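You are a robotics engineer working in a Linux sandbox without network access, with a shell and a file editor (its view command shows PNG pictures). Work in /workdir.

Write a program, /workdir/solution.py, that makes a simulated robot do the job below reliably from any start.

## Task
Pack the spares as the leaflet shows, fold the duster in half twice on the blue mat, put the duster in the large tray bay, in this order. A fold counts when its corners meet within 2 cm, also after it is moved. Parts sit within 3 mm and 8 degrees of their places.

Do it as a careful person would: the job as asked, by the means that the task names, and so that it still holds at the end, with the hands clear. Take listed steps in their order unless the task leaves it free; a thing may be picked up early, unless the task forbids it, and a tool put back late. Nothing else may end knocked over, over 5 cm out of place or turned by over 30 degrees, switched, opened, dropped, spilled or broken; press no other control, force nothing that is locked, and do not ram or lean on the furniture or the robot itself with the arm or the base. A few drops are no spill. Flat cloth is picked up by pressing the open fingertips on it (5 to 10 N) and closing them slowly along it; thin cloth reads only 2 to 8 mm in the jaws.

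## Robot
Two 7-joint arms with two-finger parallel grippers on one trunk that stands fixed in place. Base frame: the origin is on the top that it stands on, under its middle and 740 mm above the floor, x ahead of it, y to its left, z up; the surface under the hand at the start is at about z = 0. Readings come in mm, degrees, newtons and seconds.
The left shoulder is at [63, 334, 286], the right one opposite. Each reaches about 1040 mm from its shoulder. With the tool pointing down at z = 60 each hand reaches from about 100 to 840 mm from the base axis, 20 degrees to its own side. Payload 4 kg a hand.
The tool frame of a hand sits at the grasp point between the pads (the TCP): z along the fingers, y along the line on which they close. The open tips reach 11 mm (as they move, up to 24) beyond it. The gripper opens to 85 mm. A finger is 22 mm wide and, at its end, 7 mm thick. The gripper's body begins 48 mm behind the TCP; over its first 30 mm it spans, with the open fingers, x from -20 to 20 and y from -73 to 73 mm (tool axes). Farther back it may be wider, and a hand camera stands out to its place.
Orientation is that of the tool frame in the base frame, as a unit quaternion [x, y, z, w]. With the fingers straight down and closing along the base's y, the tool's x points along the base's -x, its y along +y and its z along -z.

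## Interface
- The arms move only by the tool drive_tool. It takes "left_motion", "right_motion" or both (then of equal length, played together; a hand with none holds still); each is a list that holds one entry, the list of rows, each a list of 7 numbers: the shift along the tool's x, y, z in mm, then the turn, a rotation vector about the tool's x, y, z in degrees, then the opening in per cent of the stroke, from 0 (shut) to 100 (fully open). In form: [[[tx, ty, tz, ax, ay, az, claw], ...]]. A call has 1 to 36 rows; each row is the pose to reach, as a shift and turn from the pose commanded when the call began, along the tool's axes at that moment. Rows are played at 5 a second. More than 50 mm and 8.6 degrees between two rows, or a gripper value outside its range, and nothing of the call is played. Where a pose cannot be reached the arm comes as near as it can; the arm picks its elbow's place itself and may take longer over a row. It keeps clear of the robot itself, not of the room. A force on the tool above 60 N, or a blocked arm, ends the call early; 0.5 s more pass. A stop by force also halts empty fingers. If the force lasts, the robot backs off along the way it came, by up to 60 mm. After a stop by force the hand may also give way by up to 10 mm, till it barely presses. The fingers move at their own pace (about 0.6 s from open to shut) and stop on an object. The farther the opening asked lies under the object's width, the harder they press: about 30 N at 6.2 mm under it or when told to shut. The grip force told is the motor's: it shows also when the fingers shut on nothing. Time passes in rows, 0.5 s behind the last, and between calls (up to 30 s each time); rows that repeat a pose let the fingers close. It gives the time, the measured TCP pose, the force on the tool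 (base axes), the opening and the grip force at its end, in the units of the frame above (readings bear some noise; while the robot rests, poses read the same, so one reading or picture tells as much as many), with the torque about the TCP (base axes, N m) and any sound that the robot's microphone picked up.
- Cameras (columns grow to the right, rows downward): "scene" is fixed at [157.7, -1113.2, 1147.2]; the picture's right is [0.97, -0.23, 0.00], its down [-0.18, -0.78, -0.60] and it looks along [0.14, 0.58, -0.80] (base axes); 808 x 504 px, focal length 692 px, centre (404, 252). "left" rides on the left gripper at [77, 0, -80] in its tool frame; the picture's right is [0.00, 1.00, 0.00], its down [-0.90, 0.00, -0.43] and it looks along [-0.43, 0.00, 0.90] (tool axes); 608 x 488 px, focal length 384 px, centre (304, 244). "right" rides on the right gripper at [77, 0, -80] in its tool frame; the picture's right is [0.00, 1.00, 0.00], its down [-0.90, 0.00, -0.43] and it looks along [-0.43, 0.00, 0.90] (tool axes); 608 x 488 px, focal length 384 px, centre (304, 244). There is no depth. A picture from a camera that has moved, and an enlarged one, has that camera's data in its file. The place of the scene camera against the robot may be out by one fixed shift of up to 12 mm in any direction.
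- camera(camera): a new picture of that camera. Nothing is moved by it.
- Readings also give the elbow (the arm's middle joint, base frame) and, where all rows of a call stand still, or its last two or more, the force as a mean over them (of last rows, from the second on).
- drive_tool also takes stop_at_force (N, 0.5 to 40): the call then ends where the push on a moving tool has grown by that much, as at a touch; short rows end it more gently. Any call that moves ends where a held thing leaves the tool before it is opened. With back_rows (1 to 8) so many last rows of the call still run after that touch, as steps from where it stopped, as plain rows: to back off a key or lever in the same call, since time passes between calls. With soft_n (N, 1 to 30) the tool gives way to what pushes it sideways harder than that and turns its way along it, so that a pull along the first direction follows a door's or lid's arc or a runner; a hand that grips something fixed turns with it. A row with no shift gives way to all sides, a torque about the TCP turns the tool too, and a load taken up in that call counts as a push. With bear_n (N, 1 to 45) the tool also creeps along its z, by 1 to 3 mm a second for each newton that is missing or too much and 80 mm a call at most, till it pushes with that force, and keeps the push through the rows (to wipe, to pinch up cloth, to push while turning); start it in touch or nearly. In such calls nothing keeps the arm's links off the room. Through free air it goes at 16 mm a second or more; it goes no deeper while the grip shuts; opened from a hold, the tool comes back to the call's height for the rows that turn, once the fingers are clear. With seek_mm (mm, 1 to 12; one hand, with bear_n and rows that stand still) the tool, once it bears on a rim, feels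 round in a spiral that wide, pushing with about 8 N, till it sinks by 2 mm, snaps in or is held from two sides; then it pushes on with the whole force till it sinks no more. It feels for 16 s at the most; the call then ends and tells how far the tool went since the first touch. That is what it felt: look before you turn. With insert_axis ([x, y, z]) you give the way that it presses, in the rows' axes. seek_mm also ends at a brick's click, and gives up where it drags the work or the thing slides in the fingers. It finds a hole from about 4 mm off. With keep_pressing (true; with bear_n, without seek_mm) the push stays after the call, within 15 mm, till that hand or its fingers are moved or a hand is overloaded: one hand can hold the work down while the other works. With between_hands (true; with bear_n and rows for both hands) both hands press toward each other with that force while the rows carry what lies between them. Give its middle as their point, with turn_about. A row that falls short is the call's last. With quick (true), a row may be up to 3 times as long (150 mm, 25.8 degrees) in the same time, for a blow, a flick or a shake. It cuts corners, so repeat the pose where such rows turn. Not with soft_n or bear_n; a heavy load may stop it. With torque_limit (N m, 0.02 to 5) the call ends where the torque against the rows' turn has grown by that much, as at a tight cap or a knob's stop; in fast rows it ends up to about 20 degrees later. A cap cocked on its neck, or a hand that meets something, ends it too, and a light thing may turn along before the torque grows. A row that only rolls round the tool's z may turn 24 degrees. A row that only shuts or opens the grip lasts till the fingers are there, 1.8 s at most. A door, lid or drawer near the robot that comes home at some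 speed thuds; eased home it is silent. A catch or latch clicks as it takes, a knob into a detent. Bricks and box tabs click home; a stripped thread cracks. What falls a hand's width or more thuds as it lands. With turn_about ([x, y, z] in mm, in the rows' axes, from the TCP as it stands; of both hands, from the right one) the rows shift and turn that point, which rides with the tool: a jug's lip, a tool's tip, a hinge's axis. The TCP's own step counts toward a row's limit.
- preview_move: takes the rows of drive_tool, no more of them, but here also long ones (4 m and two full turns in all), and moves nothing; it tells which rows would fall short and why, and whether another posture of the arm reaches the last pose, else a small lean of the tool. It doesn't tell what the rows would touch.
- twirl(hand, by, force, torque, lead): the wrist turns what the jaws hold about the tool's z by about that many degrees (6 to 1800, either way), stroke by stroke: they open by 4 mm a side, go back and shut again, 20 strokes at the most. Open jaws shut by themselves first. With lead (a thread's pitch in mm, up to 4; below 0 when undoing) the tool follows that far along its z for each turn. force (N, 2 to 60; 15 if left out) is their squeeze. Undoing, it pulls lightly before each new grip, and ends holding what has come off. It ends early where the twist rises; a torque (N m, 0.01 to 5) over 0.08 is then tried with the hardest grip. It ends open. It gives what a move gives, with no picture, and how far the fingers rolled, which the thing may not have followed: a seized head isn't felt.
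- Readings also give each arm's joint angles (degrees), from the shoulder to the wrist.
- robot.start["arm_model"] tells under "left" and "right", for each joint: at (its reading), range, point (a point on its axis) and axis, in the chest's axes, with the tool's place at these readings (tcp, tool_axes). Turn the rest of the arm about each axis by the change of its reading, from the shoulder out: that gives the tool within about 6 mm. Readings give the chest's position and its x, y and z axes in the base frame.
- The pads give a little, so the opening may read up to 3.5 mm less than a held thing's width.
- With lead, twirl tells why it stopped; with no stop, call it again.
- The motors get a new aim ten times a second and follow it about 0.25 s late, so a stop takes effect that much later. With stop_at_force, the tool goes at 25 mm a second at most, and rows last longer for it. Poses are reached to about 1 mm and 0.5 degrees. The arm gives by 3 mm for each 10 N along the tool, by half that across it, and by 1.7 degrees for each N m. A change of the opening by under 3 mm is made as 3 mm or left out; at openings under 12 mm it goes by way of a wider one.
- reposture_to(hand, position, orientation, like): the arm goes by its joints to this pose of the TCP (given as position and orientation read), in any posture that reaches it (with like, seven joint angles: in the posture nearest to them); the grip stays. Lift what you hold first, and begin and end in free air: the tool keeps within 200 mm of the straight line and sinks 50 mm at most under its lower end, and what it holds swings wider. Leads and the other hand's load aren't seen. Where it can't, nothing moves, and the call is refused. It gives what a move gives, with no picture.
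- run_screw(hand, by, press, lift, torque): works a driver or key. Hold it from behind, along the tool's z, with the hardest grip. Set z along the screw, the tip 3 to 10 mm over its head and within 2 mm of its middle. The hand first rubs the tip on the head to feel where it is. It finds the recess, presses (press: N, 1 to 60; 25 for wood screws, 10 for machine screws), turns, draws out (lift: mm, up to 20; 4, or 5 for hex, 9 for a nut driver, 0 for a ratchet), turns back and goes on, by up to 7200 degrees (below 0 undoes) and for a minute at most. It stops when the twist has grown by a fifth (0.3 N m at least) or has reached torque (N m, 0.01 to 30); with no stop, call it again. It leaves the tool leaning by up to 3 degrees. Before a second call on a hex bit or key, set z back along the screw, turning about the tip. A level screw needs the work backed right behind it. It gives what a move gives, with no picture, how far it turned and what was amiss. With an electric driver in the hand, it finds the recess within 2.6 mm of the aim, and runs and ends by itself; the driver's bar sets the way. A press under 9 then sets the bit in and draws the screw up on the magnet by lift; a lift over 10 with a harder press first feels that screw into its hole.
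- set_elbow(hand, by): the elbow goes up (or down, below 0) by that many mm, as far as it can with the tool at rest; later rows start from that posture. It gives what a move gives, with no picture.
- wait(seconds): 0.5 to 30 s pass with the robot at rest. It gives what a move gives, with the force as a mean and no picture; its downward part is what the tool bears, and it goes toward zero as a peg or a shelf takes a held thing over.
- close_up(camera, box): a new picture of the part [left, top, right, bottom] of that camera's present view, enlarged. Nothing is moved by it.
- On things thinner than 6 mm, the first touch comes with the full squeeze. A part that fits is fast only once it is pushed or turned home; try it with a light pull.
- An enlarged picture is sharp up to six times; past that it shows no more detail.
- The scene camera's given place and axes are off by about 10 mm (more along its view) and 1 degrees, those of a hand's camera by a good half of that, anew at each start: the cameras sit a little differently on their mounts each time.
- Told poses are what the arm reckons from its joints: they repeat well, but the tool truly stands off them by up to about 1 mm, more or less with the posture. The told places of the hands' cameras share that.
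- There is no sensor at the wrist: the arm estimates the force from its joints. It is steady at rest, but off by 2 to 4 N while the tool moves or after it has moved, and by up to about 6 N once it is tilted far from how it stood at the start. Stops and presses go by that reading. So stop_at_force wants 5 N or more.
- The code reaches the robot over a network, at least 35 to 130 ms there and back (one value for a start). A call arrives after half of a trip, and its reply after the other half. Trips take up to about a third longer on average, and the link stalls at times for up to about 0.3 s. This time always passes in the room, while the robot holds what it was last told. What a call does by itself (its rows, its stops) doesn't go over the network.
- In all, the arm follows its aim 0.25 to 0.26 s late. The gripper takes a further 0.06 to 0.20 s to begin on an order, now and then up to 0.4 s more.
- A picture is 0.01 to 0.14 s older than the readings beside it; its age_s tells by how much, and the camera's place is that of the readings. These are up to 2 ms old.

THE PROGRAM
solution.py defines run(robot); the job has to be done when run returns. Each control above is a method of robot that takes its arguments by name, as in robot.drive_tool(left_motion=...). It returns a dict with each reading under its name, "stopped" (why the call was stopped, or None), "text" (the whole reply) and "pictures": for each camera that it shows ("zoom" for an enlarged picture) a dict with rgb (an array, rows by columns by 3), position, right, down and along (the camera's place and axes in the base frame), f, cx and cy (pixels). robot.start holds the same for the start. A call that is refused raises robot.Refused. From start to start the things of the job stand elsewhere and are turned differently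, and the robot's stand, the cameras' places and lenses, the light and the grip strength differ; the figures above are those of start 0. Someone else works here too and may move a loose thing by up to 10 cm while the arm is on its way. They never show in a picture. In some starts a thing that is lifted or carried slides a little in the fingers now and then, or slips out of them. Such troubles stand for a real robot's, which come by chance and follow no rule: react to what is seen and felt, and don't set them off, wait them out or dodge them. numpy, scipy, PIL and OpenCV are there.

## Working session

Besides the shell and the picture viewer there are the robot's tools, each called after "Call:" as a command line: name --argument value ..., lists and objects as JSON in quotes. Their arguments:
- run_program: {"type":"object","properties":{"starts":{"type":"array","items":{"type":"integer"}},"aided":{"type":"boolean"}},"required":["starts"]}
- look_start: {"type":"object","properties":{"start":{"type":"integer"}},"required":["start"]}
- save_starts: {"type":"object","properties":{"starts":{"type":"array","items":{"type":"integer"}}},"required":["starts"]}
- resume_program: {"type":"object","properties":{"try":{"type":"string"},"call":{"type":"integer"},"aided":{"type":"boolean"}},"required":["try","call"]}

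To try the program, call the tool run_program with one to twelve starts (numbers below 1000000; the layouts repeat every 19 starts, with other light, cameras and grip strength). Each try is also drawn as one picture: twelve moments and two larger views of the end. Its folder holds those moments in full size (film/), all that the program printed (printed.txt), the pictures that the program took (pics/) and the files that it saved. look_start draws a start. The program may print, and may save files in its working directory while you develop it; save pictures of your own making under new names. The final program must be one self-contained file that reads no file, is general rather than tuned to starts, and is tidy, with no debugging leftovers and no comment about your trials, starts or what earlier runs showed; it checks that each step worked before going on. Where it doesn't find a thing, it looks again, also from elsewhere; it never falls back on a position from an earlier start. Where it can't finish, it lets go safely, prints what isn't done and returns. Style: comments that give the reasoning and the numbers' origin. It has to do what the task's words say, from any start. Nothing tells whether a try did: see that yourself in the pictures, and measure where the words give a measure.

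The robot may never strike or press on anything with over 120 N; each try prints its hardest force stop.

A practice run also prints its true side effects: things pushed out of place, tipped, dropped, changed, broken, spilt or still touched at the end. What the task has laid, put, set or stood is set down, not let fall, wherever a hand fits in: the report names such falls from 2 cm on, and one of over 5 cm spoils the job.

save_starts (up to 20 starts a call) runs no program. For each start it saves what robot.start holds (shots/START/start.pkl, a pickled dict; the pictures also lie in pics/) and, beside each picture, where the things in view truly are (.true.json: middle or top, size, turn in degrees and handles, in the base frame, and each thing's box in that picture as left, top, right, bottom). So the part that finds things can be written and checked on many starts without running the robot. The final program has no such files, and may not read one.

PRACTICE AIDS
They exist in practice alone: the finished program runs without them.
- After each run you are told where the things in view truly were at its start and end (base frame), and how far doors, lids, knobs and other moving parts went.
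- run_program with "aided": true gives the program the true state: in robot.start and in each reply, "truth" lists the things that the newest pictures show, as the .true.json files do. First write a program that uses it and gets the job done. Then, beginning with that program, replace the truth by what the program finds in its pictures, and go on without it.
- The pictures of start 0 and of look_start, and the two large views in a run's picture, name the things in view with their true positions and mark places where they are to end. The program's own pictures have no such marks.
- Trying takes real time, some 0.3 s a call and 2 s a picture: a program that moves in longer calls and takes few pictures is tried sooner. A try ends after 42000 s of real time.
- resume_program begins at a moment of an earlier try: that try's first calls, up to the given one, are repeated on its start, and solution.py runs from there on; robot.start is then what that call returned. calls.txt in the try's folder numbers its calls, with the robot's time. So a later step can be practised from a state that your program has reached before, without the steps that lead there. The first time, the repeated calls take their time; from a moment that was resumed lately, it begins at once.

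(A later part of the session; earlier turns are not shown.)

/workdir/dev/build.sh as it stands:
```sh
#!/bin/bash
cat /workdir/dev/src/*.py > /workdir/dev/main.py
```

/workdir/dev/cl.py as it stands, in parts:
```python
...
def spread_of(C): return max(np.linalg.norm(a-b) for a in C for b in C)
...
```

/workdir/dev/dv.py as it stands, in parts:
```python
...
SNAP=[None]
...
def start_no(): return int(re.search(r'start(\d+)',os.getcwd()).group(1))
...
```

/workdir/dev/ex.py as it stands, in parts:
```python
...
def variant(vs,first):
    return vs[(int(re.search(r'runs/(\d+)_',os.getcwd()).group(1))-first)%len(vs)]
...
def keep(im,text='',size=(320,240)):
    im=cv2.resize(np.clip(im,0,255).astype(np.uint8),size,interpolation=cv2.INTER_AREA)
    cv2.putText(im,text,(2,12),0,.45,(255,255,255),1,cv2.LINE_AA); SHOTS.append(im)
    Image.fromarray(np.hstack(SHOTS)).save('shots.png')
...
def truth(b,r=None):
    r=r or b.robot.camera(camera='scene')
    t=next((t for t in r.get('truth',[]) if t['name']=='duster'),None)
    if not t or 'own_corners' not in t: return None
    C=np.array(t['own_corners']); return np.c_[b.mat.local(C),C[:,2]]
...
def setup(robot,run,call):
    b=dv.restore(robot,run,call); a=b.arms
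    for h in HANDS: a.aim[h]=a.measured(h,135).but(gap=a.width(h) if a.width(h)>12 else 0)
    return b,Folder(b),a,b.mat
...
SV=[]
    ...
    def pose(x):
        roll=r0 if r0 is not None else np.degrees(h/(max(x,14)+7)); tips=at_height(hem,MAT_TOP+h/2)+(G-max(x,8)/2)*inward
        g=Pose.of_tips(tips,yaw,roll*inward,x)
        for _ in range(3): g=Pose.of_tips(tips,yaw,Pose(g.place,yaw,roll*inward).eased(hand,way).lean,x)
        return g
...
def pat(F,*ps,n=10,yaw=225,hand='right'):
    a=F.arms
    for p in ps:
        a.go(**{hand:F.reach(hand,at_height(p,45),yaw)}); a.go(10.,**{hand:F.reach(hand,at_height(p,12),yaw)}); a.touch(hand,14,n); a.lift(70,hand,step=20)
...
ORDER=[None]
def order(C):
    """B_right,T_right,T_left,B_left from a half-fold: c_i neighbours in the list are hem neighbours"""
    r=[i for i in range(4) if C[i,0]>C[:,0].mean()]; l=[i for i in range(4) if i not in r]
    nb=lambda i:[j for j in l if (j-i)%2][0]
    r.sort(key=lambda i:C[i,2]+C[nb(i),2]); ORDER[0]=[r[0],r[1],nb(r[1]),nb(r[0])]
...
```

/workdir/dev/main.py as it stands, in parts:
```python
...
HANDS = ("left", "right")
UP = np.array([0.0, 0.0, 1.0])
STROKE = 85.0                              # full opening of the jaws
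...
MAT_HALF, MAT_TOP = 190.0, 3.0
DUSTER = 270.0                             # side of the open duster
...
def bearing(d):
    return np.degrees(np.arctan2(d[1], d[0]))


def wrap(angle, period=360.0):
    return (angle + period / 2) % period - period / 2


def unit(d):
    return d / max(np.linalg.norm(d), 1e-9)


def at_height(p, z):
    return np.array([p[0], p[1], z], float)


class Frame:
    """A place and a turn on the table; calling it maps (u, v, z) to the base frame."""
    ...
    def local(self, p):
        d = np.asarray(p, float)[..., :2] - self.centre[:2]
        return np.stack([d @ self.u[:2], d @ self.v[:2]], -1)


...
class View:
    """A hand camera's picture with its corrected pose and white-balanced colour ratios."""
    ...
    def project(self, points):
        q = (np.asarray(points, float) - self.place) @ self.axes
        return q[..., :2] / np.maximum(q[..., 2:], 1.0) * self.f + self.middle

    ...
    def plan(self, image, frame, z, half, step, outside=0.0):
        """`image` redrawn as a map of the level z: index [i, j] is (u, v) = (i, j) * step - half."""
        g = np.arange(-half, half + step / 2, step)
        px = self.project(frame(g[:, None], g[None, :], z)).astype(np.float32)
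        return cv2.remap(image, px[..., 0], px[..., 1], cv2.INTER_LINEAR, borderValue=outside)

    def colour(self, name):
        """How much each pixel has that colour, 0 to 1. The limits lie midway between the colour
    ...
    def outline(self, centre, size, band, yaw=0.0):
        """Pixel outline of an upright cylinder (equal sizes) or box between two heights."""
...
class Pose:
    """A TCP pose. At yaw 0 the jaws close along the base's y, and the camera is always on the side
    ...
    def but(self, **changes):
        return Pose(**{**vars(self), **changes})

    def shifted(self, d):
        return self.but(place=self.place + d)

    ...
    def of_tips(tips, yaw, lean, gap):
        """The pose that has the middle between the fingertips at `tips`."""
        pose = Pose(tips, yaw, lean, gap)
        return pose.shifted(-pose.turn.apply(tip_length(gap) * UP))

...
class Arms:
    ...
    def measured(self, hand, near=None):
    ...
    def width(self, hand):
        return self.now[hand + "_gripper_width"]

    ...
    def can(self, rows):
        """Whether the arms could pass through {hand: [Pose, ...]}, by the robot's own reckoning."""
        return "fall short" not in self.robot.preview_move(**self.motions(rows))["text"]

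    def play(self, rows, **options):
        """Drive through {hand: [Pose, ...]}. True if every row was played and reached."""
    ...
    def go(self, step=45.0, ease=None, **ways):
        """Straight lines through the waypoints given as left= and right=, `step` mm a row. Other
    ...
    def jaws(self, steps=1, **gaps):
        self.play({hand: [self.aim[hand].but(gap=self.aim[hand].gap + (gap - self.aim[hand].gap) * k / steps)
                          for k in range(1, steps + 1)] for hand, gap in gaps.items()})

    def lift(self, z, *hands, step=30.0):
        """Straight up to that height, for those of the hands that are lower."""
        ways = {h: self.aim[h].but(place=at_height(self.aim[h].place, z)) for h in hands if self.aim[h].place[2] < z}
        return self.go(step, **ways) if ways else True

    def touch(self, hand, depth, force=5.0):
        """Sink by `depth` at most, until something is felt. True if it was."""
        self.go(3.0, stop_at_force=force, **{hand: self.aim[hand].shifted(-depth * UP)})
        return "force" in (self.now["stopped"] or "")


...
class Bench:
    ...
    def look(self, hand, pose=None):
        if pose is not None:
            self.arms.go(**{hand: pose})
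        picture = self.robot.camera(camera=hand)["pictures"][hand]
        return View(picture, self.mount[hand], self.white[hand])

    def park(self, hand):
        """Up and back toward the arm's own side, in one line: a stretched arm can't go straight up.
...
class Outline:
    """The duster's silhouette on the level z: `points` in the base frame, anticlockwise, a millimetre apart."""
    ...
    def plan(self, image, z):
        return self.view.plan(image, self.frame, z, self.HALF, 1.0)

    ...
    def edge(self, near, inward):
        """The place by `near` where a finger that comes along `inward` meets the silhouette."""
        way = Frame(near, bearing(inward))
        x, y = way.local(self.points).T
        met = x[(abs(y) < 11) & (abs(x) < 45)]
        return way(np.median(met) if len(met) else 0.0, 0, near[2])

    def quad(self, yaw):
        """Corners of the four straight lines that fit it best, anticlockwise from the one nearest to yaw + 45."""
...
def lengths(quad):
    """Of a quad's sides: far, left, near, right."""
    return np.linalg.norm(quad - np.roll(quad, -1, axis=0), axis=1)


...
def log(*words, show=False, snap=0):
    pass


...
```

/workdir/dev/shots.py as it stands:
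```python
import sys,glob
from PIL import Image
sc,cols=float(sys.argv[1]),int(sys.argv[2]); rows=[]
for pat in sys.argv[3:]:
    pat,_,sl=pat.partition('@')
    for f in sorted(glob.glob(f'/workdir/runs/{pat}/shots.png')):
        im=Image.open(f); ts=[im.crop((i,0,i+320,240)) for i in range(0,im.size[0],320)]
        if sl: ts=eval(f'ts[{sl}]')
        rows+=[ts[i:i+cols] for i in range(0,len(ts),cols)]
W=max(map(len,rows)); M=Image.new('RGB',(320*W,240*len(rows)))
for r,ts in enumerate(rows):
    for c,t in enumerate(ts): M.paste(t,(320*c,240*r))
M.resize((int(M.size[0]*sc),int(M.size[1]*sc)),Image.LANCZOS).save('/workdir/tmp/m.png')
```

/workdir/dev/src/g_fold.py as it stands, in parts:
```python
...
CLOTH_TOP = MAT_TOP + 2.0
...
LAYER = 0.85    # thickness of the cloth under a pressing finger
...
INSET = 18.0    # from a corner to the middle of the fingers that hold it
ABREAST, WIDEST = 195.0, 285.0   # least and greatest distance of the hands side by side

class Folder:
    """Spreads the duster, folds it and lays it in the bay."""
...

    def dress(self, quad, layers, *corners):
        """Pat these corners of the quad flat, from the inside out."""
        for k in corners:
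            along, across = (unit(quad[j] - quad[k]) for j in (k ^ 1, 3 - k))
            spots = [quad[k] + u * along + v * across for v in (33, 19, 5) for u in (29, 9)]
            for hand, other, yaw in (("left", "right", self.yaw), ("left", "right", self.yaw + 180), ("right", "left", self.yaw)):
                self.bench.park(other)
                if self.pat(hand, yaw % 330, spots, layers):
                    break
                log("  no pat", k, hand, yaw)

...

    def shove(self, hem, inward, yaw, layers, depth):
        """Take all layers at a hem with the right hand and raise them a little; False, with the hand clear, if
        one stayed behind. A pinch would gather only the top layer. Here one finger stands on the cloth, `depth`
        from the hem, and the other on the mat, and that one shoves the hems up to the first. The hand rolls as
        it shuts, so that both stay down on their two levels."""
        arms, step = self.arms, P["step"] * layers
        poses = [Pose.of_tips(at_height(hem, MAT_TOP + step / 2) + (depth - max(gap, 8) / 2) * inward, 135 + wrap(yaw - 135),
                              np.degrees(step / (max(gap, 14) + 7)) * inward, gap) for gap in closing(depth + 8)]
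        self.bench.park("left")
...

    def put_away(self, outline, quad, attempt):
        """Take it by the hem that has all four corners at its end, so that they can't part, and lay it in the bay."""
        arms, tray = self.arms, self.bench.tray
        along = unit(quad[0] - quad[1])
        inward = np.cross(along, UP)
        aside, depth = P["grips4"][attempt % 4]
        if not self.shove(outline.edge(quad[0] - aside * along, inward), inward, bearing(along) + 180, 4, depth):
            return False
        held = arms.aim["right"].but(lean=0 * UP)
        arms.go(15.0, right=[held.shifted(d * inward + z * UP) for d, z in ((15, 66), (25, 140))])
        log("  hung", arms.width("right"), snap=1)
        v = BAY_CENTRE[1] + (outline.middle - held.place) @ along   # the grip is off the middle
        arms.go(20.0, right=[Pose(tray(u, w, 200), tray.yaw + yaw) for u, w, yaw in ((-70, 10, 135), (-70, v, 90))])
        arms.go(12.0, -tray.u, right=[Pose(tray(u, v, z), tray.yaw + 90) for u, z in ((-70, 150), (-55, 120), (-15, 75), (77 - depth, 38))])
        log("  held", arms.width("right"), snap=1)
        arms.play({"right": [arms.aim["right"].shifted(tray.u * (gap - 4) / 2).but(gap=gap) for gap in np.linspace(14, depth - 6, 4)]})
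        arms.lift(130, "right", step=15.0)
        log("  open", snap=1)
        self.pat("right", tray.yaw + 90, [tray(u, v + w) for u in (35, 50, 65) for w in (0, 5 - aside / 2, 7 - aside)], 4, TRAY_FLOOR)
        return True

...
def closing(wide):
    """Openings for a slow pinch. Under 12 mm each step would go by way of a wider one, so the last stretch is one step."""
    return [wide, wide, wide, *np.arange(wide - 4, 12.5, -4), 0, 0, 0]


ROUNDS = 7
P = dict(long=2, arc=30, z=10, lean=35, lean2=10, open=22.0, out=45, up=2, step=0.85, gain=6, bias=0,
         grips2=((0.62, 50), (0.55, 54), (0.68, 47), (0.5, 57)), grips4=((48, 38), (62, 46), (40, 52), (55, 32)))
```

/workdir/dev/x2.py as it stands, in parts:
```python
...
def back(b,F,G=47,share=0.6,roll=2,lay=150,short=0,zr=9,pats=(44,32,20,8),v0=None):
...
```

View /workdir/tmp/m.png

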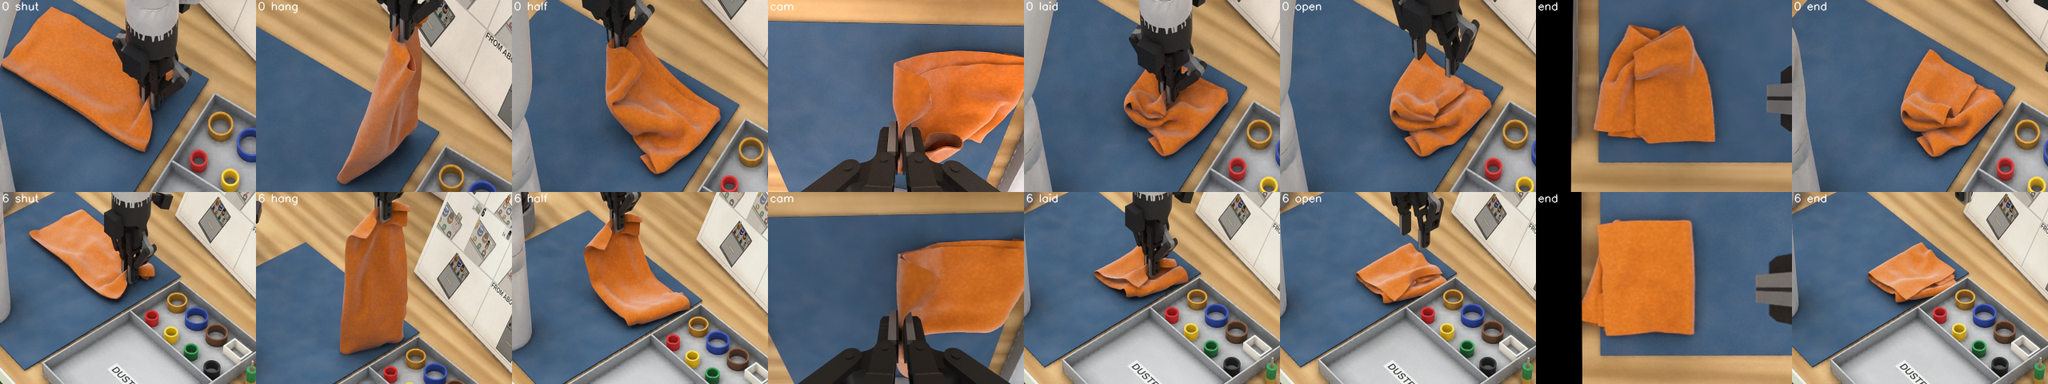

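```bash
cd /workdir
cp dev/src/g_fold.py tmp/g_fold_pageturn.py
python3 - <<'EOF'
import re
s=open('/workdir/dev/src/g_fold.py').read()
a=s.index('    def shove(self'); b=s.index('    def put_away(self')
new='''    def shove(self, hand, hem, inward, yaw, layers, depth):
        """Take all layers at a hem and raise them a little; False, with the hand clear, if one stayed
        behind. A pinch would gather only the top layer. Here one finger stands on the cloth, `depth` from
        the hem, and the other on the mat, and that one shoves the hems up to the first. The hand rolls as
        it shuts, so that both stay down on their two levels."""
        arms, step = self.arms, P["step"] * layers
        poses = [Pose.of_tips(at_height(hem, MAT_TOP + step / 2) + (depth - max(gap, 8) / 2) * inward, 135 + wrap(yaw - 135),
                              np.degrees(step / (max(gap, P["level"][layers]) + 7)) * inward, gap) for gap in closing(depth + 8)]
        self.bench.park(OTHER[hand])
        if not arms.can({hand: [poses[0].shifted(60 * UP), poses[0], poses[-1]]}):
            log("  no shove")
            return False
        arms.go(**{hand: poses[0].shifted(60 * UP)})
        arms.go(15.0, **{hand: poses[0].shifted(12 * UP)})
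        arms.touch(hand, 21)
        sunk = (arms.aim[hand].place - poses[0].place)[2] * UP
        arms.play({hand: [pose.shifted(sunk) for pose in poses]}, bear_n=12)
        shut = arms.aim[hand].but(gap=0.0)
        log("  shoved", depth, sunk[2], arms.width(hand))
        arms.go(8.0, **{hand: [shut.shifted(3 * inward + 15 * UP), shut.shifted(20 * inward + 45 * UP)]})
        view, bare = self.bench.look(hand), Frame(hem + 12 * inward, bearing(inward))
        behind = view.plan(view.colour("orange"), bare, CLOTH_TOP, 4, 1.0).mean()
        log("  raised", arms.width(hand), behind, snap=view)
        if P["trust"] or behind < 0.3 and 1.0 < arms.width(hand):
            return True
        arms.go(8.0, **{hand: [shut.shifted(3 * inward + 15 * UP), shut.shifted(2 * UP)]})
        self.unshove(hand, inward, depth)
        self.pat(hand, shut.yaw, [hem + d * inward for d in (depth - 10, depth / 2, 7)], layers)
        return False

    def unshove(self, hand, inward, depth):
        """Open by the outer finger alone, so that the hems spring back the way they were shoved."""
        held = self.arms.aim[hand]
        self.arms.play({hand: [held.shifted(-(gap - 4) / 2 * inward).but(gap=gap) for gap in np.linspace(14, depth, 4)]})
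        self.arms.lift(110, hand, step=15.0)

    def fold_twice(self, outline, quad, attempt):
        """Hang it by its left end, lay the other end down and come back over it. Turned over like a page,
        the held end would stay curled from the grip; this way it keeps its face up. False if it wasn't got hold of."""
        arms, mat = self.arms, self.mat
        share, depth = P["grips2"][attempt % 4]
        start, end = (share * far + (1 - share) * near for far, near in ((quad[1], quad[2]), (quad[0], quad[3])))
        along = unit(end - start)
        start = outline.edge(start, along)
        if not self.shove("left", start, along, bearing(along) + 270, 2, depth):
            return False
        aside = (quad[1] - start) @ np.cross(UP, along)   # from the grip to the open hems
        length, yaw, v = DUSTER - depth, mat.yaw + 270, P["far"] - aside

        def way(path, step):
            return arms.go(step, left=[Pose.of_tips(mat(*p), yaw, 0 * UP, 0.0) for p in path])
        u = P["tail"]
        way([(mat.local(start)[0] + depth + 60, v, 150), (u - P["drag"], v, length + 45)], 20.0)
        log("  hung", arms.width("left"), snap=1)
        way([(u - P["drag"] + du, v, length + dz) for du, dz in ((0, 25), (15, 0), (55, -35))] + [(u + 175, v, 62)], 12.0)
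        log("  laid", arms.width("left"), snap=1)
        radius = DUSTER / 2 - depth
        way([(u + 150, v, 72), (u + 105, v, 66)], 10.0)
        view = self.bench.look("left")
        points = mat.local(Outline(view, CLOTH_TOP + 2).points)
        u, v = points[(points @ (-1, 1)).argmax()] + (depth + P["du"], P["dv"] - aside)
        log("  tail", u - depth, v + aside, snap=view)
        way([(u + radius * (1 - np.cos(a)), v, 9 + (radius - 8) * np.sin(a)) for a in np.radians((42, 28, 14, 0))], 8.0)
        log("  met", arms.width("left"), snap=1)
        self.unshove("left", mat.u, depth)
        log("  open", snap=1)
        self.pat("left", yaw, [mat(u - depth + du, v + dv) for du in (32, 20, 8) for dv in (0, aside / 2, aside - 10)], 4)
        return True

'''
s=s[:a]+new+s[b:]
s=s.replace('self.shove(outline.edge(quad[0] - aside * along, inward)','self.shove("right", outline.edge(quad[1] + aside * along, inward)')
s=s.replace('''ABREAST, WIDEST =''','''OTHER = {"left": "right", "right": "left"}
ABREAST, WIDEST =''')
s=s[:s.index('P = dict(')]+'''P = dict(step=0.85, gain=6, bias=0, level={2: 45, 4: 14}, trust=True, far=155, tail=10, drag=40, du=-3, dv=0,
         grips2=((0.55, 50), (0.5, 54), (0.6, 47), (0.5, 57)), grips4=((48, 53), (62, 56), (40, 52), (55, 58)))
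'''
open('/workdir/dev/src/g_fold.py','w').write(s)
EOF
bash dev/build.sh
cat >> dev/ex.py <<'EOF'
def line(b,r=None):
    C=truth(b,r)
    if C is None: return 'none'
    if ORDER[0] is None: order(C)
    C=C[ORDER[0]]; i=lambda v:','.join(str(int(round(x))) for x in v)
    return f'Br {i(C[0])} Tr{i(C[1]-C[0])} Bl {i(C[3])} Tl{i(C[2]-C[3])} |{cl.spread_of(C):.0f}'
def snaps2(b,k=1.0):
    def snap(text,v):
        if v!=1: keep(v.rgb[:456],f'{dv.start_no()}'+text); return ''
        if not SV: SV.append(View(b.robot.camera(camera='scene')['pictures']['scene']))
        h=min(HANDS,key=lambda h:np.linalg.norm((b.arms.measured(h).place-b.mat(120,60,100))*(1,1,2))*(0.3 if b.arms.width(h)>1 else 1))
        p=b.arms.measured(h).place.copy(); p[2]=max(p[2]*0.5-10,15); x,y=SV[0].project(p)
        r=b.robot.close_up(camera='scene',box=[int(x-80*k),int(y-60*k),int(x+80*k),int(y+60*k)]); keep(r['pictures']['zoom']['rgb'],f'{dv.start_no()}'+text)
        return line(b,r)
    dv.SNAP[0]=snap
    _m=Folder.measure
    def measure(s,hand,place,height,*x,**y):
        o,q=_m(s,hand,place,height,*x,**y)
        c=q.mean(0); big=max(lengths(q))>200
        im=o.view.plan(o.view.rgb,Frame(c,s.mat.yaw-90),8,200 if big else 107,1.25 if big else 2/3)
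        keep(im[40:280,::-1][::-1,::-1].copy() if 0 else im[40:280,::-1],f'{dv.start_no()} top')
        T=cl.TRUTH[0]
        if T and 'own_corners' in T: dv.log('  state',line(b,{'truth':[T]}))
        return o,q
    Folder.measure=measure
def tail(n=14):
    print('\n'.join(l for l in dv.LOG if not l.startswith((' truth',' measure')))[-1500:])
EOF
cat > solution.py <<'EOF'
import sys; sys.path.insert(0,'/workdir/dev')
from ex import *
def run(robot):
    r,call,k=variant([('074_start0',112,{}),('076_start6',168,{})],99)
    b,F,a,mat=setup(robot,r,call); dv.QUIET=True; P.update(k); snaps2(b)
    F.fold_twice(*F.measure('left',mat(45,85),460),0)
    F.measure('left',mat(85,85),330); tail()
EOF
```

```text
(no output)
```

Call:
resume_program --try "074_start0" --call 112 --aided true

```text
start 0: the program ran to its end; ended at 306 s after 28 calls; force stops 0; side effects: none; picture: runs/099_start0/film.png
truly, at the start (base frame, mm): spares tray middle [389.0, -438.0, 12.0], turned -45.0 degrees; red wire nozzle middle [608.0, -462.0, 23.0], turned -26.0 degrees; yellow wire nozzle middle [434.0, -600.0, 23.0], turned -18.0 degrees; green wire nozzle middle [576.0, -572.0, 23.0], turned -57.0 degrees; spare sensor middle [660.0, -409.0, 23.0], turned -68.0 degrees; oil dropper middle [600.0, -630.0, 37.0], turned -82.0 degrees; grease pot middle [521.0, -691.0, 16.0], turned -14.0 degrees; test wire spool middle [541.0, -516.0, 17.0], turned -57.0 degrees; fuse pack middle [497.0, -552.0, 16.0], turned -34.0 degrees; duster middle [184.0, -192.0, 23.0], its own corners [[86.0, -217.0, 16.0], [173.0, -241.0, 5.0], [193.0, -240.0, 18.0], [220.0, -118.0, 4.0]], 24% lying open; blue mat top [159.0, -202.0, 3.0], turned -45.0 degrees; large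 tray bay top [344.0, -483.0, 4.0], turned -45.0 degrees; leaflet middle [567.0, -94.0, 133.0], turned -63.0 degrees
truly, at the end (base frame, mm): spares tray middle [389.0, -438.0, 12.0], turned -45.0 degrees; red wire nozzle middle [608.0, -462.0, 23.0], turned -26.0 degrees; yellow wire nozzle middle [434.0, -600.0, 23.0], turned -18.0 degrees; green wire nozzle middle [576.0, -572.0, 23.0], turned -57.0 degrees; spare sensor middle [660.0, -409.0, 23.0], turned -68.0 degrees; oil dropper middle [600.0, -630.0, 37.0], turned -82.0 degrees; grease pot middle [521.0, -691.0, 16.0], turned -14.0 degrees; test wire spool middle [541.0, -516.0, 17.0], turned -57.0 degrees; fuse pack middle [497.0, -552.0, 16.0], turned -34.0 degrees; duster middle [260.0, -178.0, 10.0], its own corners [[227.0, -76.0, 4.0], [253.0, -88.0, 4.0], [276.0, -102.0, 8.0], [277.0, -110.0, 7.0]], 28% lying open; blue mat top [159.0, -202.0, 3.0], turned -45.0 degrees; large tray bay top [344.0, -483.0, 4.0], turned -45.0 degrees; leaflet middle [567.0, -94.0, 133.0], turned -63.0 degrees
  state Br 177,142,5 Tr-13,8,6 Bl -99,155,4 Tl-2,2,2 |278
  shoved 50 1.19 3.1
  raised 3.1 0 
  hung 3.1 Br -28,140,14 Tr13,5,26 Bl -52,137,276 Tl8,9,3 |266
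  laid 3.1 Br -40,138,4 Tr25,10,0 Bl 164,138,71 Tl4,6,8 |220
  tail -1.37 158.63 
  met 3.1 Br -40,137,4 Tr26,11,0 Bl 26,140,18 Tl2,5,9 |73
  open Br -41,138,4 Tr27,10,0 Bl 18,145,7 Tl-6,4,-1 |59
  state Br -41,138,4 Tr27,10,0 Bl 18,150,7 Tl-6,5,1 |61
```

Call:
resume_program --try "076_start6" --call 168 --aided true

```text
start 6: the program ran to its end; ended at 454 s after 28 calls; force stops 0; side effects: none; picture: runs/100_start6/film.png
truly, at the start (base frame, mm): spares tray middle [389.0, -438.0, 12.0], turned -45.0 degrees; red wire nozzle middle [615.0, -474.0, 23.0], turned -31.0 degrees; yellow wire nozzle middle [413.0, -666.0, 23.0], turned -77.0 degrees; green wire nozzle middle [561.0, -465.0, 23.0], turned -75.0 degrees; spare sensor middle [615.0, -416.0, 23.0], turned -34.0 degrees; oil dropper middle [577.0, -654.0, 37.0], turned -20.0 degrees; grease pot middle [475.0, -701.0, 16.0], turned -46.0 degrees; test wire spool middle [552.0, -525.0, 17.0], turned -35.0 degrees; fuse pack middle [452.0, -638.0, 16.0], turned -69.0 degrees; duster middle [184.0, -192.0, 23.0], its own corners [[86.0, -217.0, 16.0], [173.0, -241.0, 5.0], [193.0, -240.0, 18.0], [220.0, -118.0, 4.0]], 24% lying open; blue mat top [159.0, -201.0, 3.0], turned -45.0 degrees; large tray bay top [344.0, -483.0, 4.0], turned -45.0 degrees; leaflet middle [606.0, -135.0, 133.0], turned -55.0 degrees
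truly, at the end (base frame, mm): spares tray middle [389.0, -438.0, 12.0], turned -45.0 degrees; red wire nozzle middle [615.0, -474.0, 23.0], turned -31.0 degrees; yellow wire nozzle middle [413.0, -666.0, 23.0], turned -77.0 degrees; green wire nozzle middle [561.0, -465.0, 23.0], turned -75.0 degrees; spare sensor middle [615.0, -416.0, 23.0], turned -34.0 degrees; oil dropper middle [577.0, -654.0, 37.0], turned -20.0 degrees; grease pot middle [475.0, -701.0, 16.0], turned -46.0 degrees; test wire spool middle [552.0, -525.0, 17.0], turned -35.0 degrees; fuse pack middle [452.0, -638.0, 16.0], turned -69.0 degrees; duster middle [253.0, -188.0, 11.0], its own corners [[235.0, -108.0, 6.0], [239.0, -123.0, 7.0], [229.0, -82.0, 5.0], [262.0, -101.0, 4.0]], 28% lying open; blue mat top [159.0, -201.0, 3.0], turned -45.0 degrees; large tray bay top [344.0, -483.0, 4.0], turned -45.0 degrees; leaflet middle [606.0, -135.0, 133.0], turned -55.0 degrees
  state Br 177,154,4 Tr-10,3,6 Bl -96,157,5 Tl-4,-1,-1 |277
  !! left F [-6.7  5.8 10.6]
  shoved 50 0.99 5.4
  raised 3.7 0.04 
  hung 3.7 Br -29,139,13 Tr11,-1,19 Bl -62,126,275 Tl-5,2,1 |266
  laid 3.7 Br -33,134,5 Tr36,9,-1 Bl 152,123,74 Tl-5,1,1 |197
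  tail -9.59 136.53 
  met 3.7 Br -33,134,5 Tr36,11,-1 Bl 6,105,15 Tl-4,-2,-2 |50
  open Br -34,134,5 Tr37,10,-1 Bl 2,112,8 Tl-10,3,-2 |42
  state Br -34,134,5 Tr37,10,-1 Bl 2,112,7 Tl-13,8,-1 |42
```

```bash
cd /workdir; python3 dev/shots.py 0.8 8 '099_*' '100_*'
```

```text
(no output)
```

View /workdir/tmp/m.png

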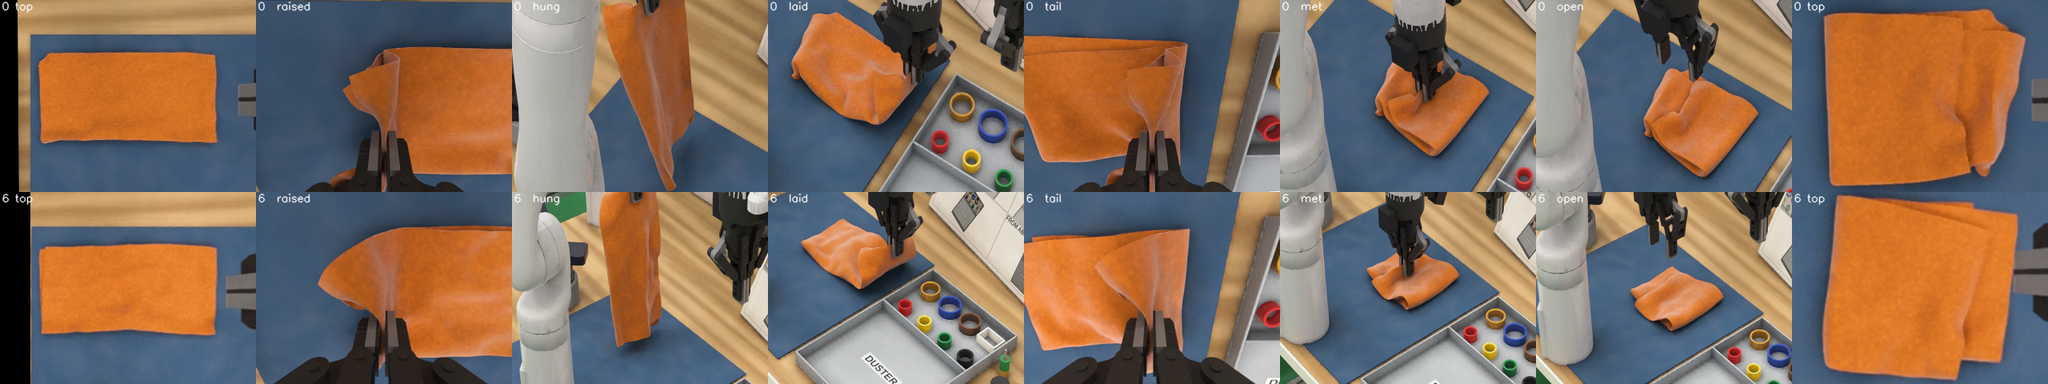

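```bash
cd /workdir
cp dev/src/g_fold.py tmp/g_fold_reverse.py
python3 - <<'EOF'
s=open('/workdir/dev/src/g_fold.py').read()
a=s.index('    def fold_twice(self'); b=s.index('    def put_away(self')
new='''    def fold_twice(self, outline, quad, attempt):
        """Turn the right end over onto the left one like a page. False if it wasn't got hold of."""
        arms = self.arms
        share, depth = P["grips2"][attempt % 4]
        start, end = (share * far + (1 - share) * near for far, near in ((quad[0], quad[3]), (quad[1], quad[2])))
        along = unit(end - start)
        start = outline.edge(start, along)
        if not self.shove("left", start, along, bearing(along) + 90, 2, depth):
            return False
        yaw, hinge = arms.aim["left"].yaw, at_height((start + end) / 2, 0)
        radius = (end - start) @ along / 2 - depth + 4
        # The fingers lean over with the page, so that the hem flops outward when they open.
        arms.go(12.0, left=[Pose.of_tips(hinge - (radius + P["long"] * t) * np.cos(np.pi * t) * along
                                         + (8 + P["z"] * t + P["arc"] * np.sin(np.pi * t)) * UP, yaw, -P["lean"] * t * along, 0.0)
                            for t in np.linspace(0, P["upto"], 9)[2:]])
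        log("  held", arms.width("left"), snap=1)
        arms.jaws(2, left=P["open"])
        log("  open", snap=1)
        out = arms.aim["left"].but(lean=-P["lean2"] * along)
        arms.go(6.0, left=[out.shifted(P["out"] * along + P["up"] * UP), out.shifted((P["out"] + 5) * along + 60 * UP)])
        log("  turned", snap=1)
        across = unit(quad[1] - quad[2])
        self.pat("left", yaw, [quad[1] - u * along - v * across for u in (20, 4) for v in (67, 47, 27, 7)], 4)
        return True

'''
s=s[:a]+new+s[b:]
s=s[:s.index('P = dict(')]+'''P = dict(step=0.85, gain=6, bias=0, level={2: 45, 4: 14}, trust=True, long=0, arc=70, z=10, lean=40, lean2=20, open=24.0, out=50, up=2, upto=1,
         grips2=((0.66, 50), (0.5, 54), (0.6, 47), (0.5, 57)), grips4=((48, 53), (62, 56), (40, 52), (55, 58)))
'''
open('/workdir/dev/src/g_fold.py','w').write(s)
EOF
bash dev/build.sh
cat > solution.py <<'EOF'
import sys; sys.path.insert(0,'/workdir/dev')
from ex import *
def run(robot):
    r,call,k=variant([('074_start0',112,{}),('076_start6',168,{})],101)
    b,F,a,mat=setup(robot,r,call); dv.QUIET=True; P.update(k); snaps2(b)
    F.fold_twice(*F.measure('left',mat(45,85),460),0)
    F.measure('left',mat(-30,85),330); tail()
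EOF
```

```text
(no output)
```

Call:
resume_program --try "074_start0" --call 112 --aided true

```text
start 0: the program ran to its end; ended at 297 s after 23 calls; force stops 0; side effects: none; picture: runs/101_start0/film.png
truly, at the start (base frame, mm): spares tray middle [389.0, -438.0, 12.0], turned -45.0 degrees; red wire nozzle middle [608.0, -462.0, 23.0], turned -26.0 degrees; yellow wire nozzle middle [434.0, -600.0, 23.0], turned -18.0 degrees; green wire nozzle middle [576.0, -572.0, 23.0], turned -57.0 degrees; spare sensor middle [660.0, -409.0, 23.0], turned -68.0 degrees; oil dropper middle [600.0, -630.0, 37.0], turned -82.0 degrees; grease pot middle [521.0, -691.0, 16.0], turned -14.0 degrees; test wire spool middle [541.0, -516.0, 17.0], turned -57.0 degrees; fuse pack middle [497.0, -552.0, 16.0], turned -34.0 degrees; duster middle [184.0, -192.0, 23.0], its own corners [[86.0, -217.0, 16.0], [173.0, -241.0, 5.0], [193.0, -240.0, 18.0], [220.0, -118.0, 4.0]], 24% lying open; blue mat top [159.0, -202.0, 3.0], turned -45.0 degrees; large tray bay top [344.0, -483.0, 4.0], turned -45.0 degrees; leaflet middle [567.0, -94.0, 133.0], turned -63.0 degrees
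truly, at the end (base frame, mm): spares tray middle [389.0, -438.0, 12.0], turned -45.0 degrees; red wire nozzle middle [608.0, -462.0, 23.0], turned -26.0 degrees; yellow wire nozzle middle [434.0, -600.0, 23.0], turned -18.0 degrees; green wire nozzle middle [576.0, -572.0, 23.0], turned -57.0 degrees; spare sensor middle [660.0, -409.0, 23.0], turned -68.0 degrees; oil dropper middle [600.0, -630.0, 37.0], turned -82.0 degrees; grease pot middle [521.0, -691.0, 16.0], turned -14.0 degrees; test wire spool middle [541.0, -516.0, 17.0], turned -57.0 degrees; fuse pack middle [497.0, -552.0, 16.0], turned -34.0 degrees; duster middle [201.0, -113.0, 9.0], its own corners [[223.0, -69.0, 24.0], [194.0, -32.0, 7.0], [201.0, -20.0, 6.0], [198.0, -23.0, 4.0]], 27% lying open; blue mat top [159.0, -202.0, 3.0], turned -45.0 degrees; large tray bay top [344.0, -483.0, 4.0], turned -45.0 degrees; leaflet middle [567.0, -94.0, 133.0], turned -63.0 degrees
  state Br 177,142,5 Tr-13,8,6 Bl -99,155,4 Tl-2,2,2 |278
  shoved 50 1.19 2.8
  raised 2.8 0 
  held 2.8 Br -40,140,19 Tr-25,2,21 Bl -99,155,4 Tl1,4,2 |63
  open Br -41,141,19 Tr-40,6,16 Bl -99,155,4 Tl1,4,2 |62
  turned Br -48,140,24 Tr-49,8,-16 Bl -99,155,4 Tl1,4,2 |57
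  state Br -49,140,24 Tr-47,6,-17 Bl -99,155,4 Tl0,4,2 |57
```

Call:
resume_program --try "076_start6" --call 168 --aided true

```text
start 6: the program ran to its end; ended at 443 s after 23 calls; force stops 0; side effects: none; picture: runs/102_start6/film.png
truly, at the start (base frame, mm): spares tray middle [389.0, -438.0, 12.0], turned -45.0 degrees; red wire nozzle middle [615.0, -474.0, 23.0], turned -31.0 degrees; yellow wire nozzle middle [413.0, -666.0, 23.0], turned -77.0 degrees; green wire nozzle middle [561.0, -465.0, 23.0], turned -75.0 degrees; spare sensor middle [615.0, -416.0, 23.0], turned -34.0 degrees; oil dropper middle [577.0, -654.0, 37.0], turned -20.0 degrees; grease pot middle [475.0, -701.0, 16.0], turned -46.0 degrees; test wire spool middle [552.0, -525.0, 17.0], turned -35.0 degrees; fuse pack middle [452.0, -638.0, 16.0], turned -69.0 degrees; duster middle [184.0, -192.0, 23.0], its own corners [[86.0, -217.0, 16.0], [173.0, -241.0, 5.0], [193.0, -240.0, 18.0], [220.0, -118.0, 4.0]], 24% lying open; blue mat top [159.0, -201.0, 3.0], turned -45.0 degrees; large tray bay top [344.0, -483.0, 4.0], turned -45.0 degrees; leaflet middle [606.0, -135.0, 133.0], turned -55.0 degrees
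truly, at the end (base frame, mm): spares tray middle [389.0, -438.0, 12.0], turned -45.0 degrees; red wire nozzle middle [615.0, -474.0, 23.0], turned -31.0 degrees; yellow wire nozzle middle [413.0, -666.0, 23.0], turned -77.0 degrees; green wire nozzle middle [561.0, -465.0, 23.0], turned -75.0 degrees; spare sensor middle [615.0, -416.0, 23.0], turned -34.0 degrees; oil dropper middle [577.0, -654.0, 37.0], turned -20.0 degrees; grease pot middle [475.0, -701.0, 16.0], turned -46.0 degrees; test wire spool middle [552.0, -525.0, 17.0], turned -35.0 degrees; fuse pack middle [452.0, -638.0, 16.0], turned -69.0 degrees; duster middle [199.0, -108.0, 8.0], its own corners [[196.0, -19.0, 5.0], [200.0, -22.0, 4.0], [202.0, -19.0, 15.0], [198.0, -14.0, 10.0]], 27% lying open; blue mat top [159.0, -201.0, 3.0], turned -45.0 degrees; large tray bay top [344.0, -483.0, 4.0], turned -45.0 degrees; leaflet middle [606.0, -135.0, 133.0], turned -55.0 degrees
  state Br 177,154,4 Tr-10,3,6 Bl -96,157,5 Tl-4,-1,-1 |277
  shoved 50 1.19 5.1
  raised 4.4 0 
  held 4.4 Br -56,147,36 Tr-1,4,7 Bl -96,157,6 Tl-3,-1,-1 |57
  open Br -69,149,43 Tr-8,6,4 Bl -96,157,6 Tl-3,-1,-1 |49
  turned Br -96,155,20 Tr-7,4,-7 Bl -96,156,4 Tl-4,0,1 |16
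  state Br -97,160,15 Tr-6,1,-5 Bl -96,156,4 Tl-5,-1,1 |12
```

```bash
cd /workdir; python3 dev/shots.py 1 5 '101_*@1:' '102_*@1:'
```

```text
(no output)
```

View /workdir/tmp/m.png

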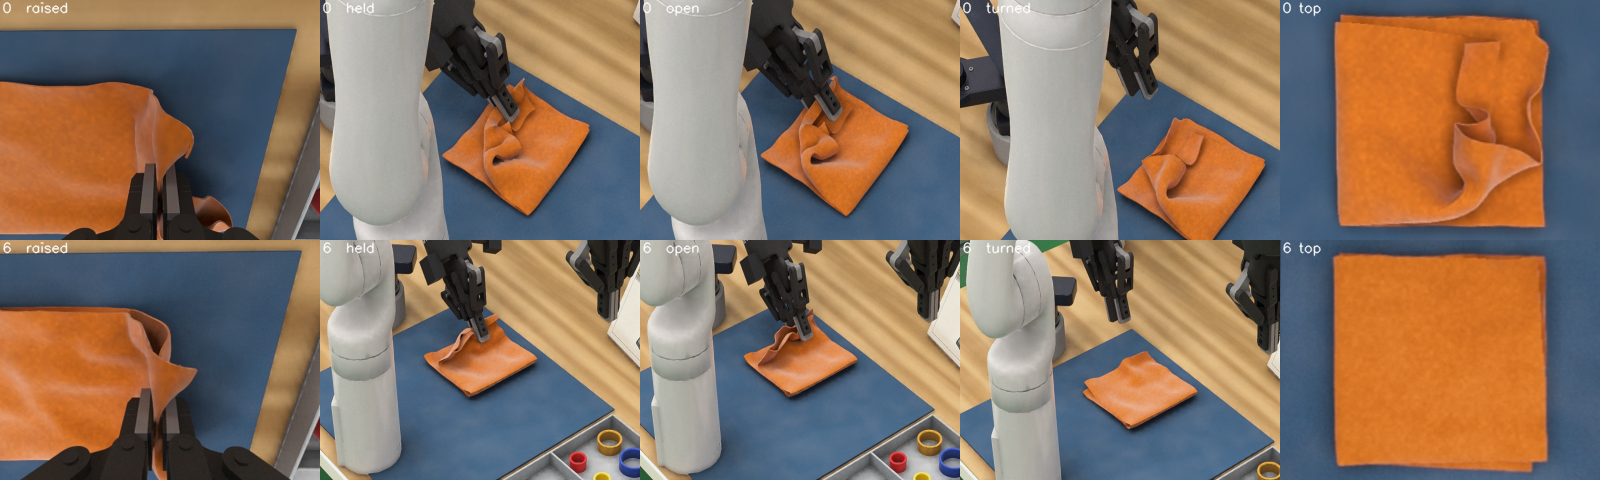

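```bash
cd /workdir
python3 - <<'EOF'
s=open('/workdir/dev/src/g_fold.py').read()
s=s.replace('''    def dress(self''','''    def smooth(self, hand, pins, way, layers, floor=MAT_TOP):
        """Hold the cloth down at each pin with one finger and spread the other along `way`, just above it.
        That rolls out a hem that lies curled back. The hand leans so that only the first finger presses."""
        arms, yaw = self.arms, bearing(way) + 90

        def pose(pin, gap):
            lean = np.arcsin(P["float"] / (gap + 7))
            tips = at_height(pin, floor + LAYER * layers) + (gap / 2 + 7) * (np.cos(lean) * way + np.sin(lean) * UP)
            return Pose.of_tips(tips, 135 + wrap(yaw - 135), np.degrees(lean) * way, gap)
        for pin in pins:
            rows = [pose(pin, gap) for gap in (16, *np.arange(16, STROKE + 1, 4.6))]
            arms.go(**{hand: rows[0].shifted(45 * UP)})
            arms.go(8.0, **{hand: [rows[0].shifted(z * UP) for z in (8, 2, -2)]})
            arms.play({hand: [row.shifted(-2 * UP) for row in rows] + [rows[-1].shifted(z * UP) for z in (8, 45)]})
            log("  smoothed", snap=1)

    def dress(self''')
s=s.replace('''        self.pat("left", yaw, [quad[1] - u''','''        self.smooth("left", [quad[1] - P["pin"] * along - v * across for v in P["lanes"]], along, 4)
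        self.pat("left", yaw, [quad[1] - u''')
s=s.replace('upto=1,','upto=1, float=5.0, pin=88, lanes=(55, 16, 105),')
open('/workdir/dev/src/g_fold.py','w').write(s)
EOF
bash dev/build.sh; sed -i 's/,101)/,103)/' solution.py
```

```text
(no output)
```

Call:
resume_program --try "074_start0" --call 112 --aided true

```text
start 0: the program ran to its end; ended at 321 s after 35 calls; force stops 0; side effects: none; picture: runs/103_start0/film.png
truly, at the start (base frame, mm): spares tray middle [389.0, -438.0, 12.0], turned -45.0 degrees; red wire nozzle middle [608.0, -462.0, 23.0], turned -26.0 degrees; yellow wire nozzle middle [434.0, -600.0, 23.0], turned -18.0 degrees; green wire nozzle middle [576.0, -572.0, 23.0], turned -57.0 degrees; spare sensor middle [660.0, -409.0, 23.0], turned -68.0 degrees; oil dropper middle [600.0, -630.0, 37.0], turned -82.0 degrees; grease pot middle [521.0, -691.0, 16.0], turned -14.0 degrees; test wire spool middle [541.0, -516.0, 17.0], turned -57.0 degrees; fuse pack middle [497.0, -552.0, 16.0], turned -34.0 degrees; duster middle [184.0, -192.0, 23.0], its own corners [[86.0, -217.0, 16.0], [173.0, -241.0, 5.0], [193.0, -240.0, 18.0], [220.0, -118.0, 4.0]], 24% lying open; blue mat top [159.0, -202.0, 3.0], turned -45.0 degrees; large tray bay top [344.0, -483.0, 4.0], turned -45.0 degrees; leaflet middle [567.0, -94.0, 133.0], turned -63.0 degrees
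truly, at the end (base frame, mm): spares tray middle [389.0, -438.0, 12.0], turned -45.0 degrees; red wire nozzle middle [608.0, -462.0, 23.0], turned -26.0 degrees; yellow wire nozzle middle [434.0, -600.0, 23.0], turned -18.0 degrees; green wire nozzle middle [576.0, -572.0, 23.0], turned -57.0 degrees; spare sensor middle [660.0, -409.0, 23.0], turned -68.0 degrees; oil dropper middle [600.0, -630.0, 37.0], turned -82.0 degrees; grease pot middle [521.0, -691.0, 16.0], turned -14.0 degrees; test wire spool middle [541.0, -516.0, 17.0], turned -57.0 degrees; fuse pack middle [497.0, -552.0, 16.0], turned -34.0 degrees; duster middle [199.0, -111.0, 7.0], its own corners [[198.0, -28.0, 12.0], [196.0, -31.0, 7.0], [200.0, -20.0, 6.0], [198.0, -23.0, 4.0]], 27% lying open; blue mat top [159.0, -202.0, 3.0], turned -45.0 degrees; large tray bay top [344.0, -483.0, 4.0], turned -45.0 degrees; leaflet middle [567.0, -94.0, 133.0], turned -63.0 degrees
  state Br 177,142,5 Tr-13,8,6 Bl -99,155,4 Tl-2,2,2 |278
  shoved 50 1.19 3.1
  raised 3.1 0 
  held 3.1 Br -61,129,25 Tr-11,15,15 Bl -99,155,4 Tl-1,4,2 |52
  open Br -52,139,29 Tr-37,8,-3 Bl -99,155,4 Tl-1,4,2 |57
  turned Br -59,140,27 Tr-37,8,-20 Bl -99,155,4 Tl-1,4,2 |49
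  smoothed Br -66,140,29 Tr-32,8,-22 Bl -99,155,4 Tl-1,4,2 |45
  smoothed Br -97,148,13 Tr3,0,-6 Bl -99,155,4 Tl-1,4,2 |13
  smoothed Br -96,148,13 Tr1,0,-6 Bl -99,155,4 Tl-1,4,2 |13
  state Br -95,152,12 Tr1,-4,-5 Bl -99,155,4 Tl-1,4,2 |12
```

Call:
resume_program --try "076_start6" --call 168 --aided true

```text
start 6: the program ran to its end; ended at 467 s after 35 calls; force stops 0; side effects: none; picture: runs/104_start6/film.png
truly, at the start (base frame, mm): spares tray middle [389.0, -438.0, 12.0], turned -45.0 degrees; red wire nozzle middle [615.0, -474.0, 23.0], turned -31.0 degrees; yellow wire nozzle middle [413.0, -666.0, 23.0], turned -77.0 degrees; green wire nozzle middle [561.0, -465.0, 23.0], turned -75.0 degrees; spare sensor middle [615.0, -416.0, 23.0], turned -34.0 degrees; oil dropper middle [577.0, -654.0, 37.0], turned -20.0 degrees; grease pot middle [475.0, -701.0, 16.0], turned -46.0 degrees; test wire spool middle [552.0, -525.0, 17.0], turned -35.0 degrees; fuse pack middle [452.0, -638.0, 16.0], turned -69.0 degrees; duster middle [184.0, -192.0, 23.0], its own corners [[86.0, -217.0, 16.0], [173.0, -241.0, 5.0], [193.0, -240.0, 18.0], [220.0, -118.0, 4.0]], 24% lying open; blue mat top [159.0, -201.0, 3.0], turned -45.0 degrees; large tray bay top [344.0, -483.0, 4.0], turned -45.0 degrees; leaflet middle [606.0, -135.0, 133.0], turned -55.0 degrees
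truly, at the end (base frame, mm): spares tray middle [389.0, -438.0, 12.0], turned -45.0 degrees; red wire nozzle middle [615.0, -474.0, 23.0], turned -31.0 degrees; yellow wire nozzle middle [413.0, -666.0, 23.0], turned -77.0 degrees; green wire nozzle middle [561.0, -465.0, 23.0], turned -75.0 degrees; spare sensor middle [615.0, -416.0, 23.0], turned -34.0 degrees; oil dropper middle [577.0, -654.0, 37.0], turned -20.0 degrees; grease pot middle [475.0, -701.0, 16.0], turned -46.0 degrees; test wire spool middle [552.0, -525.0, 17.0], turned -35.0 degrees; fuse pack middle [452.0, -638.0, 16.0], turned -69.0 degrees; duster middle [219.0, -115.0, 9.0], its own corners [[192.0, -18.0, 4.0], [201.0, -22.0, 4.0], [327.0, -140.0, 4.0], [186.0, -19.0, 6.0]], 31% lying open; blue mat top [159.0, -201.0, 3.0], turned -45.0 degrees; large tray bay top [344.0, -483.0, 4.0], turned -45.0 degrees; leaflet middle [606.0, -135.0, 133.0], turned -55.0 degrees
  state Br 177,154,4 Tr-10,3,6 Bl -96,157,5 Tl-4,-1,-1 |277
  shoved 50 0.99 9.9
  raised 9.9 0 
  held 9.9 Br 79,175,4 Tr-151,-20,42 Bl -96,157,6 Tl-4,-1,-1 |180
  open Br 79,175,4 Tr-161,-22,30 Bl -96,157,6 Tl-4,-1,-1 |180
  turned Br 75,168,4 Tr-182,-20,3 Bl -96,157,4 Tl-8,-2,0 |184
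  smoothed Br 77,162,4 Tr-187,-16,0 Bl -96,157,5 Tl-9,-4,-1 |188
  smoothed Br 77,163,4 Tr-185,-15,1 Bl -96,157,5 Tl-9,-4,-1 |185
  smoothed Br 77,163,4 Tr-185,-17,1 Bl -96,157,5 Tl-9,-4,-1 |186
  state Br 77,163,4 Tr-185,-14,2 Bl -96,157,4 Tl-9,-4,0 |186
```

```bash
cd /workdir; python3 dev/shots.py 1 5 '103_*@-5:' '104_*@-5:'
```

```text
(no output)
```

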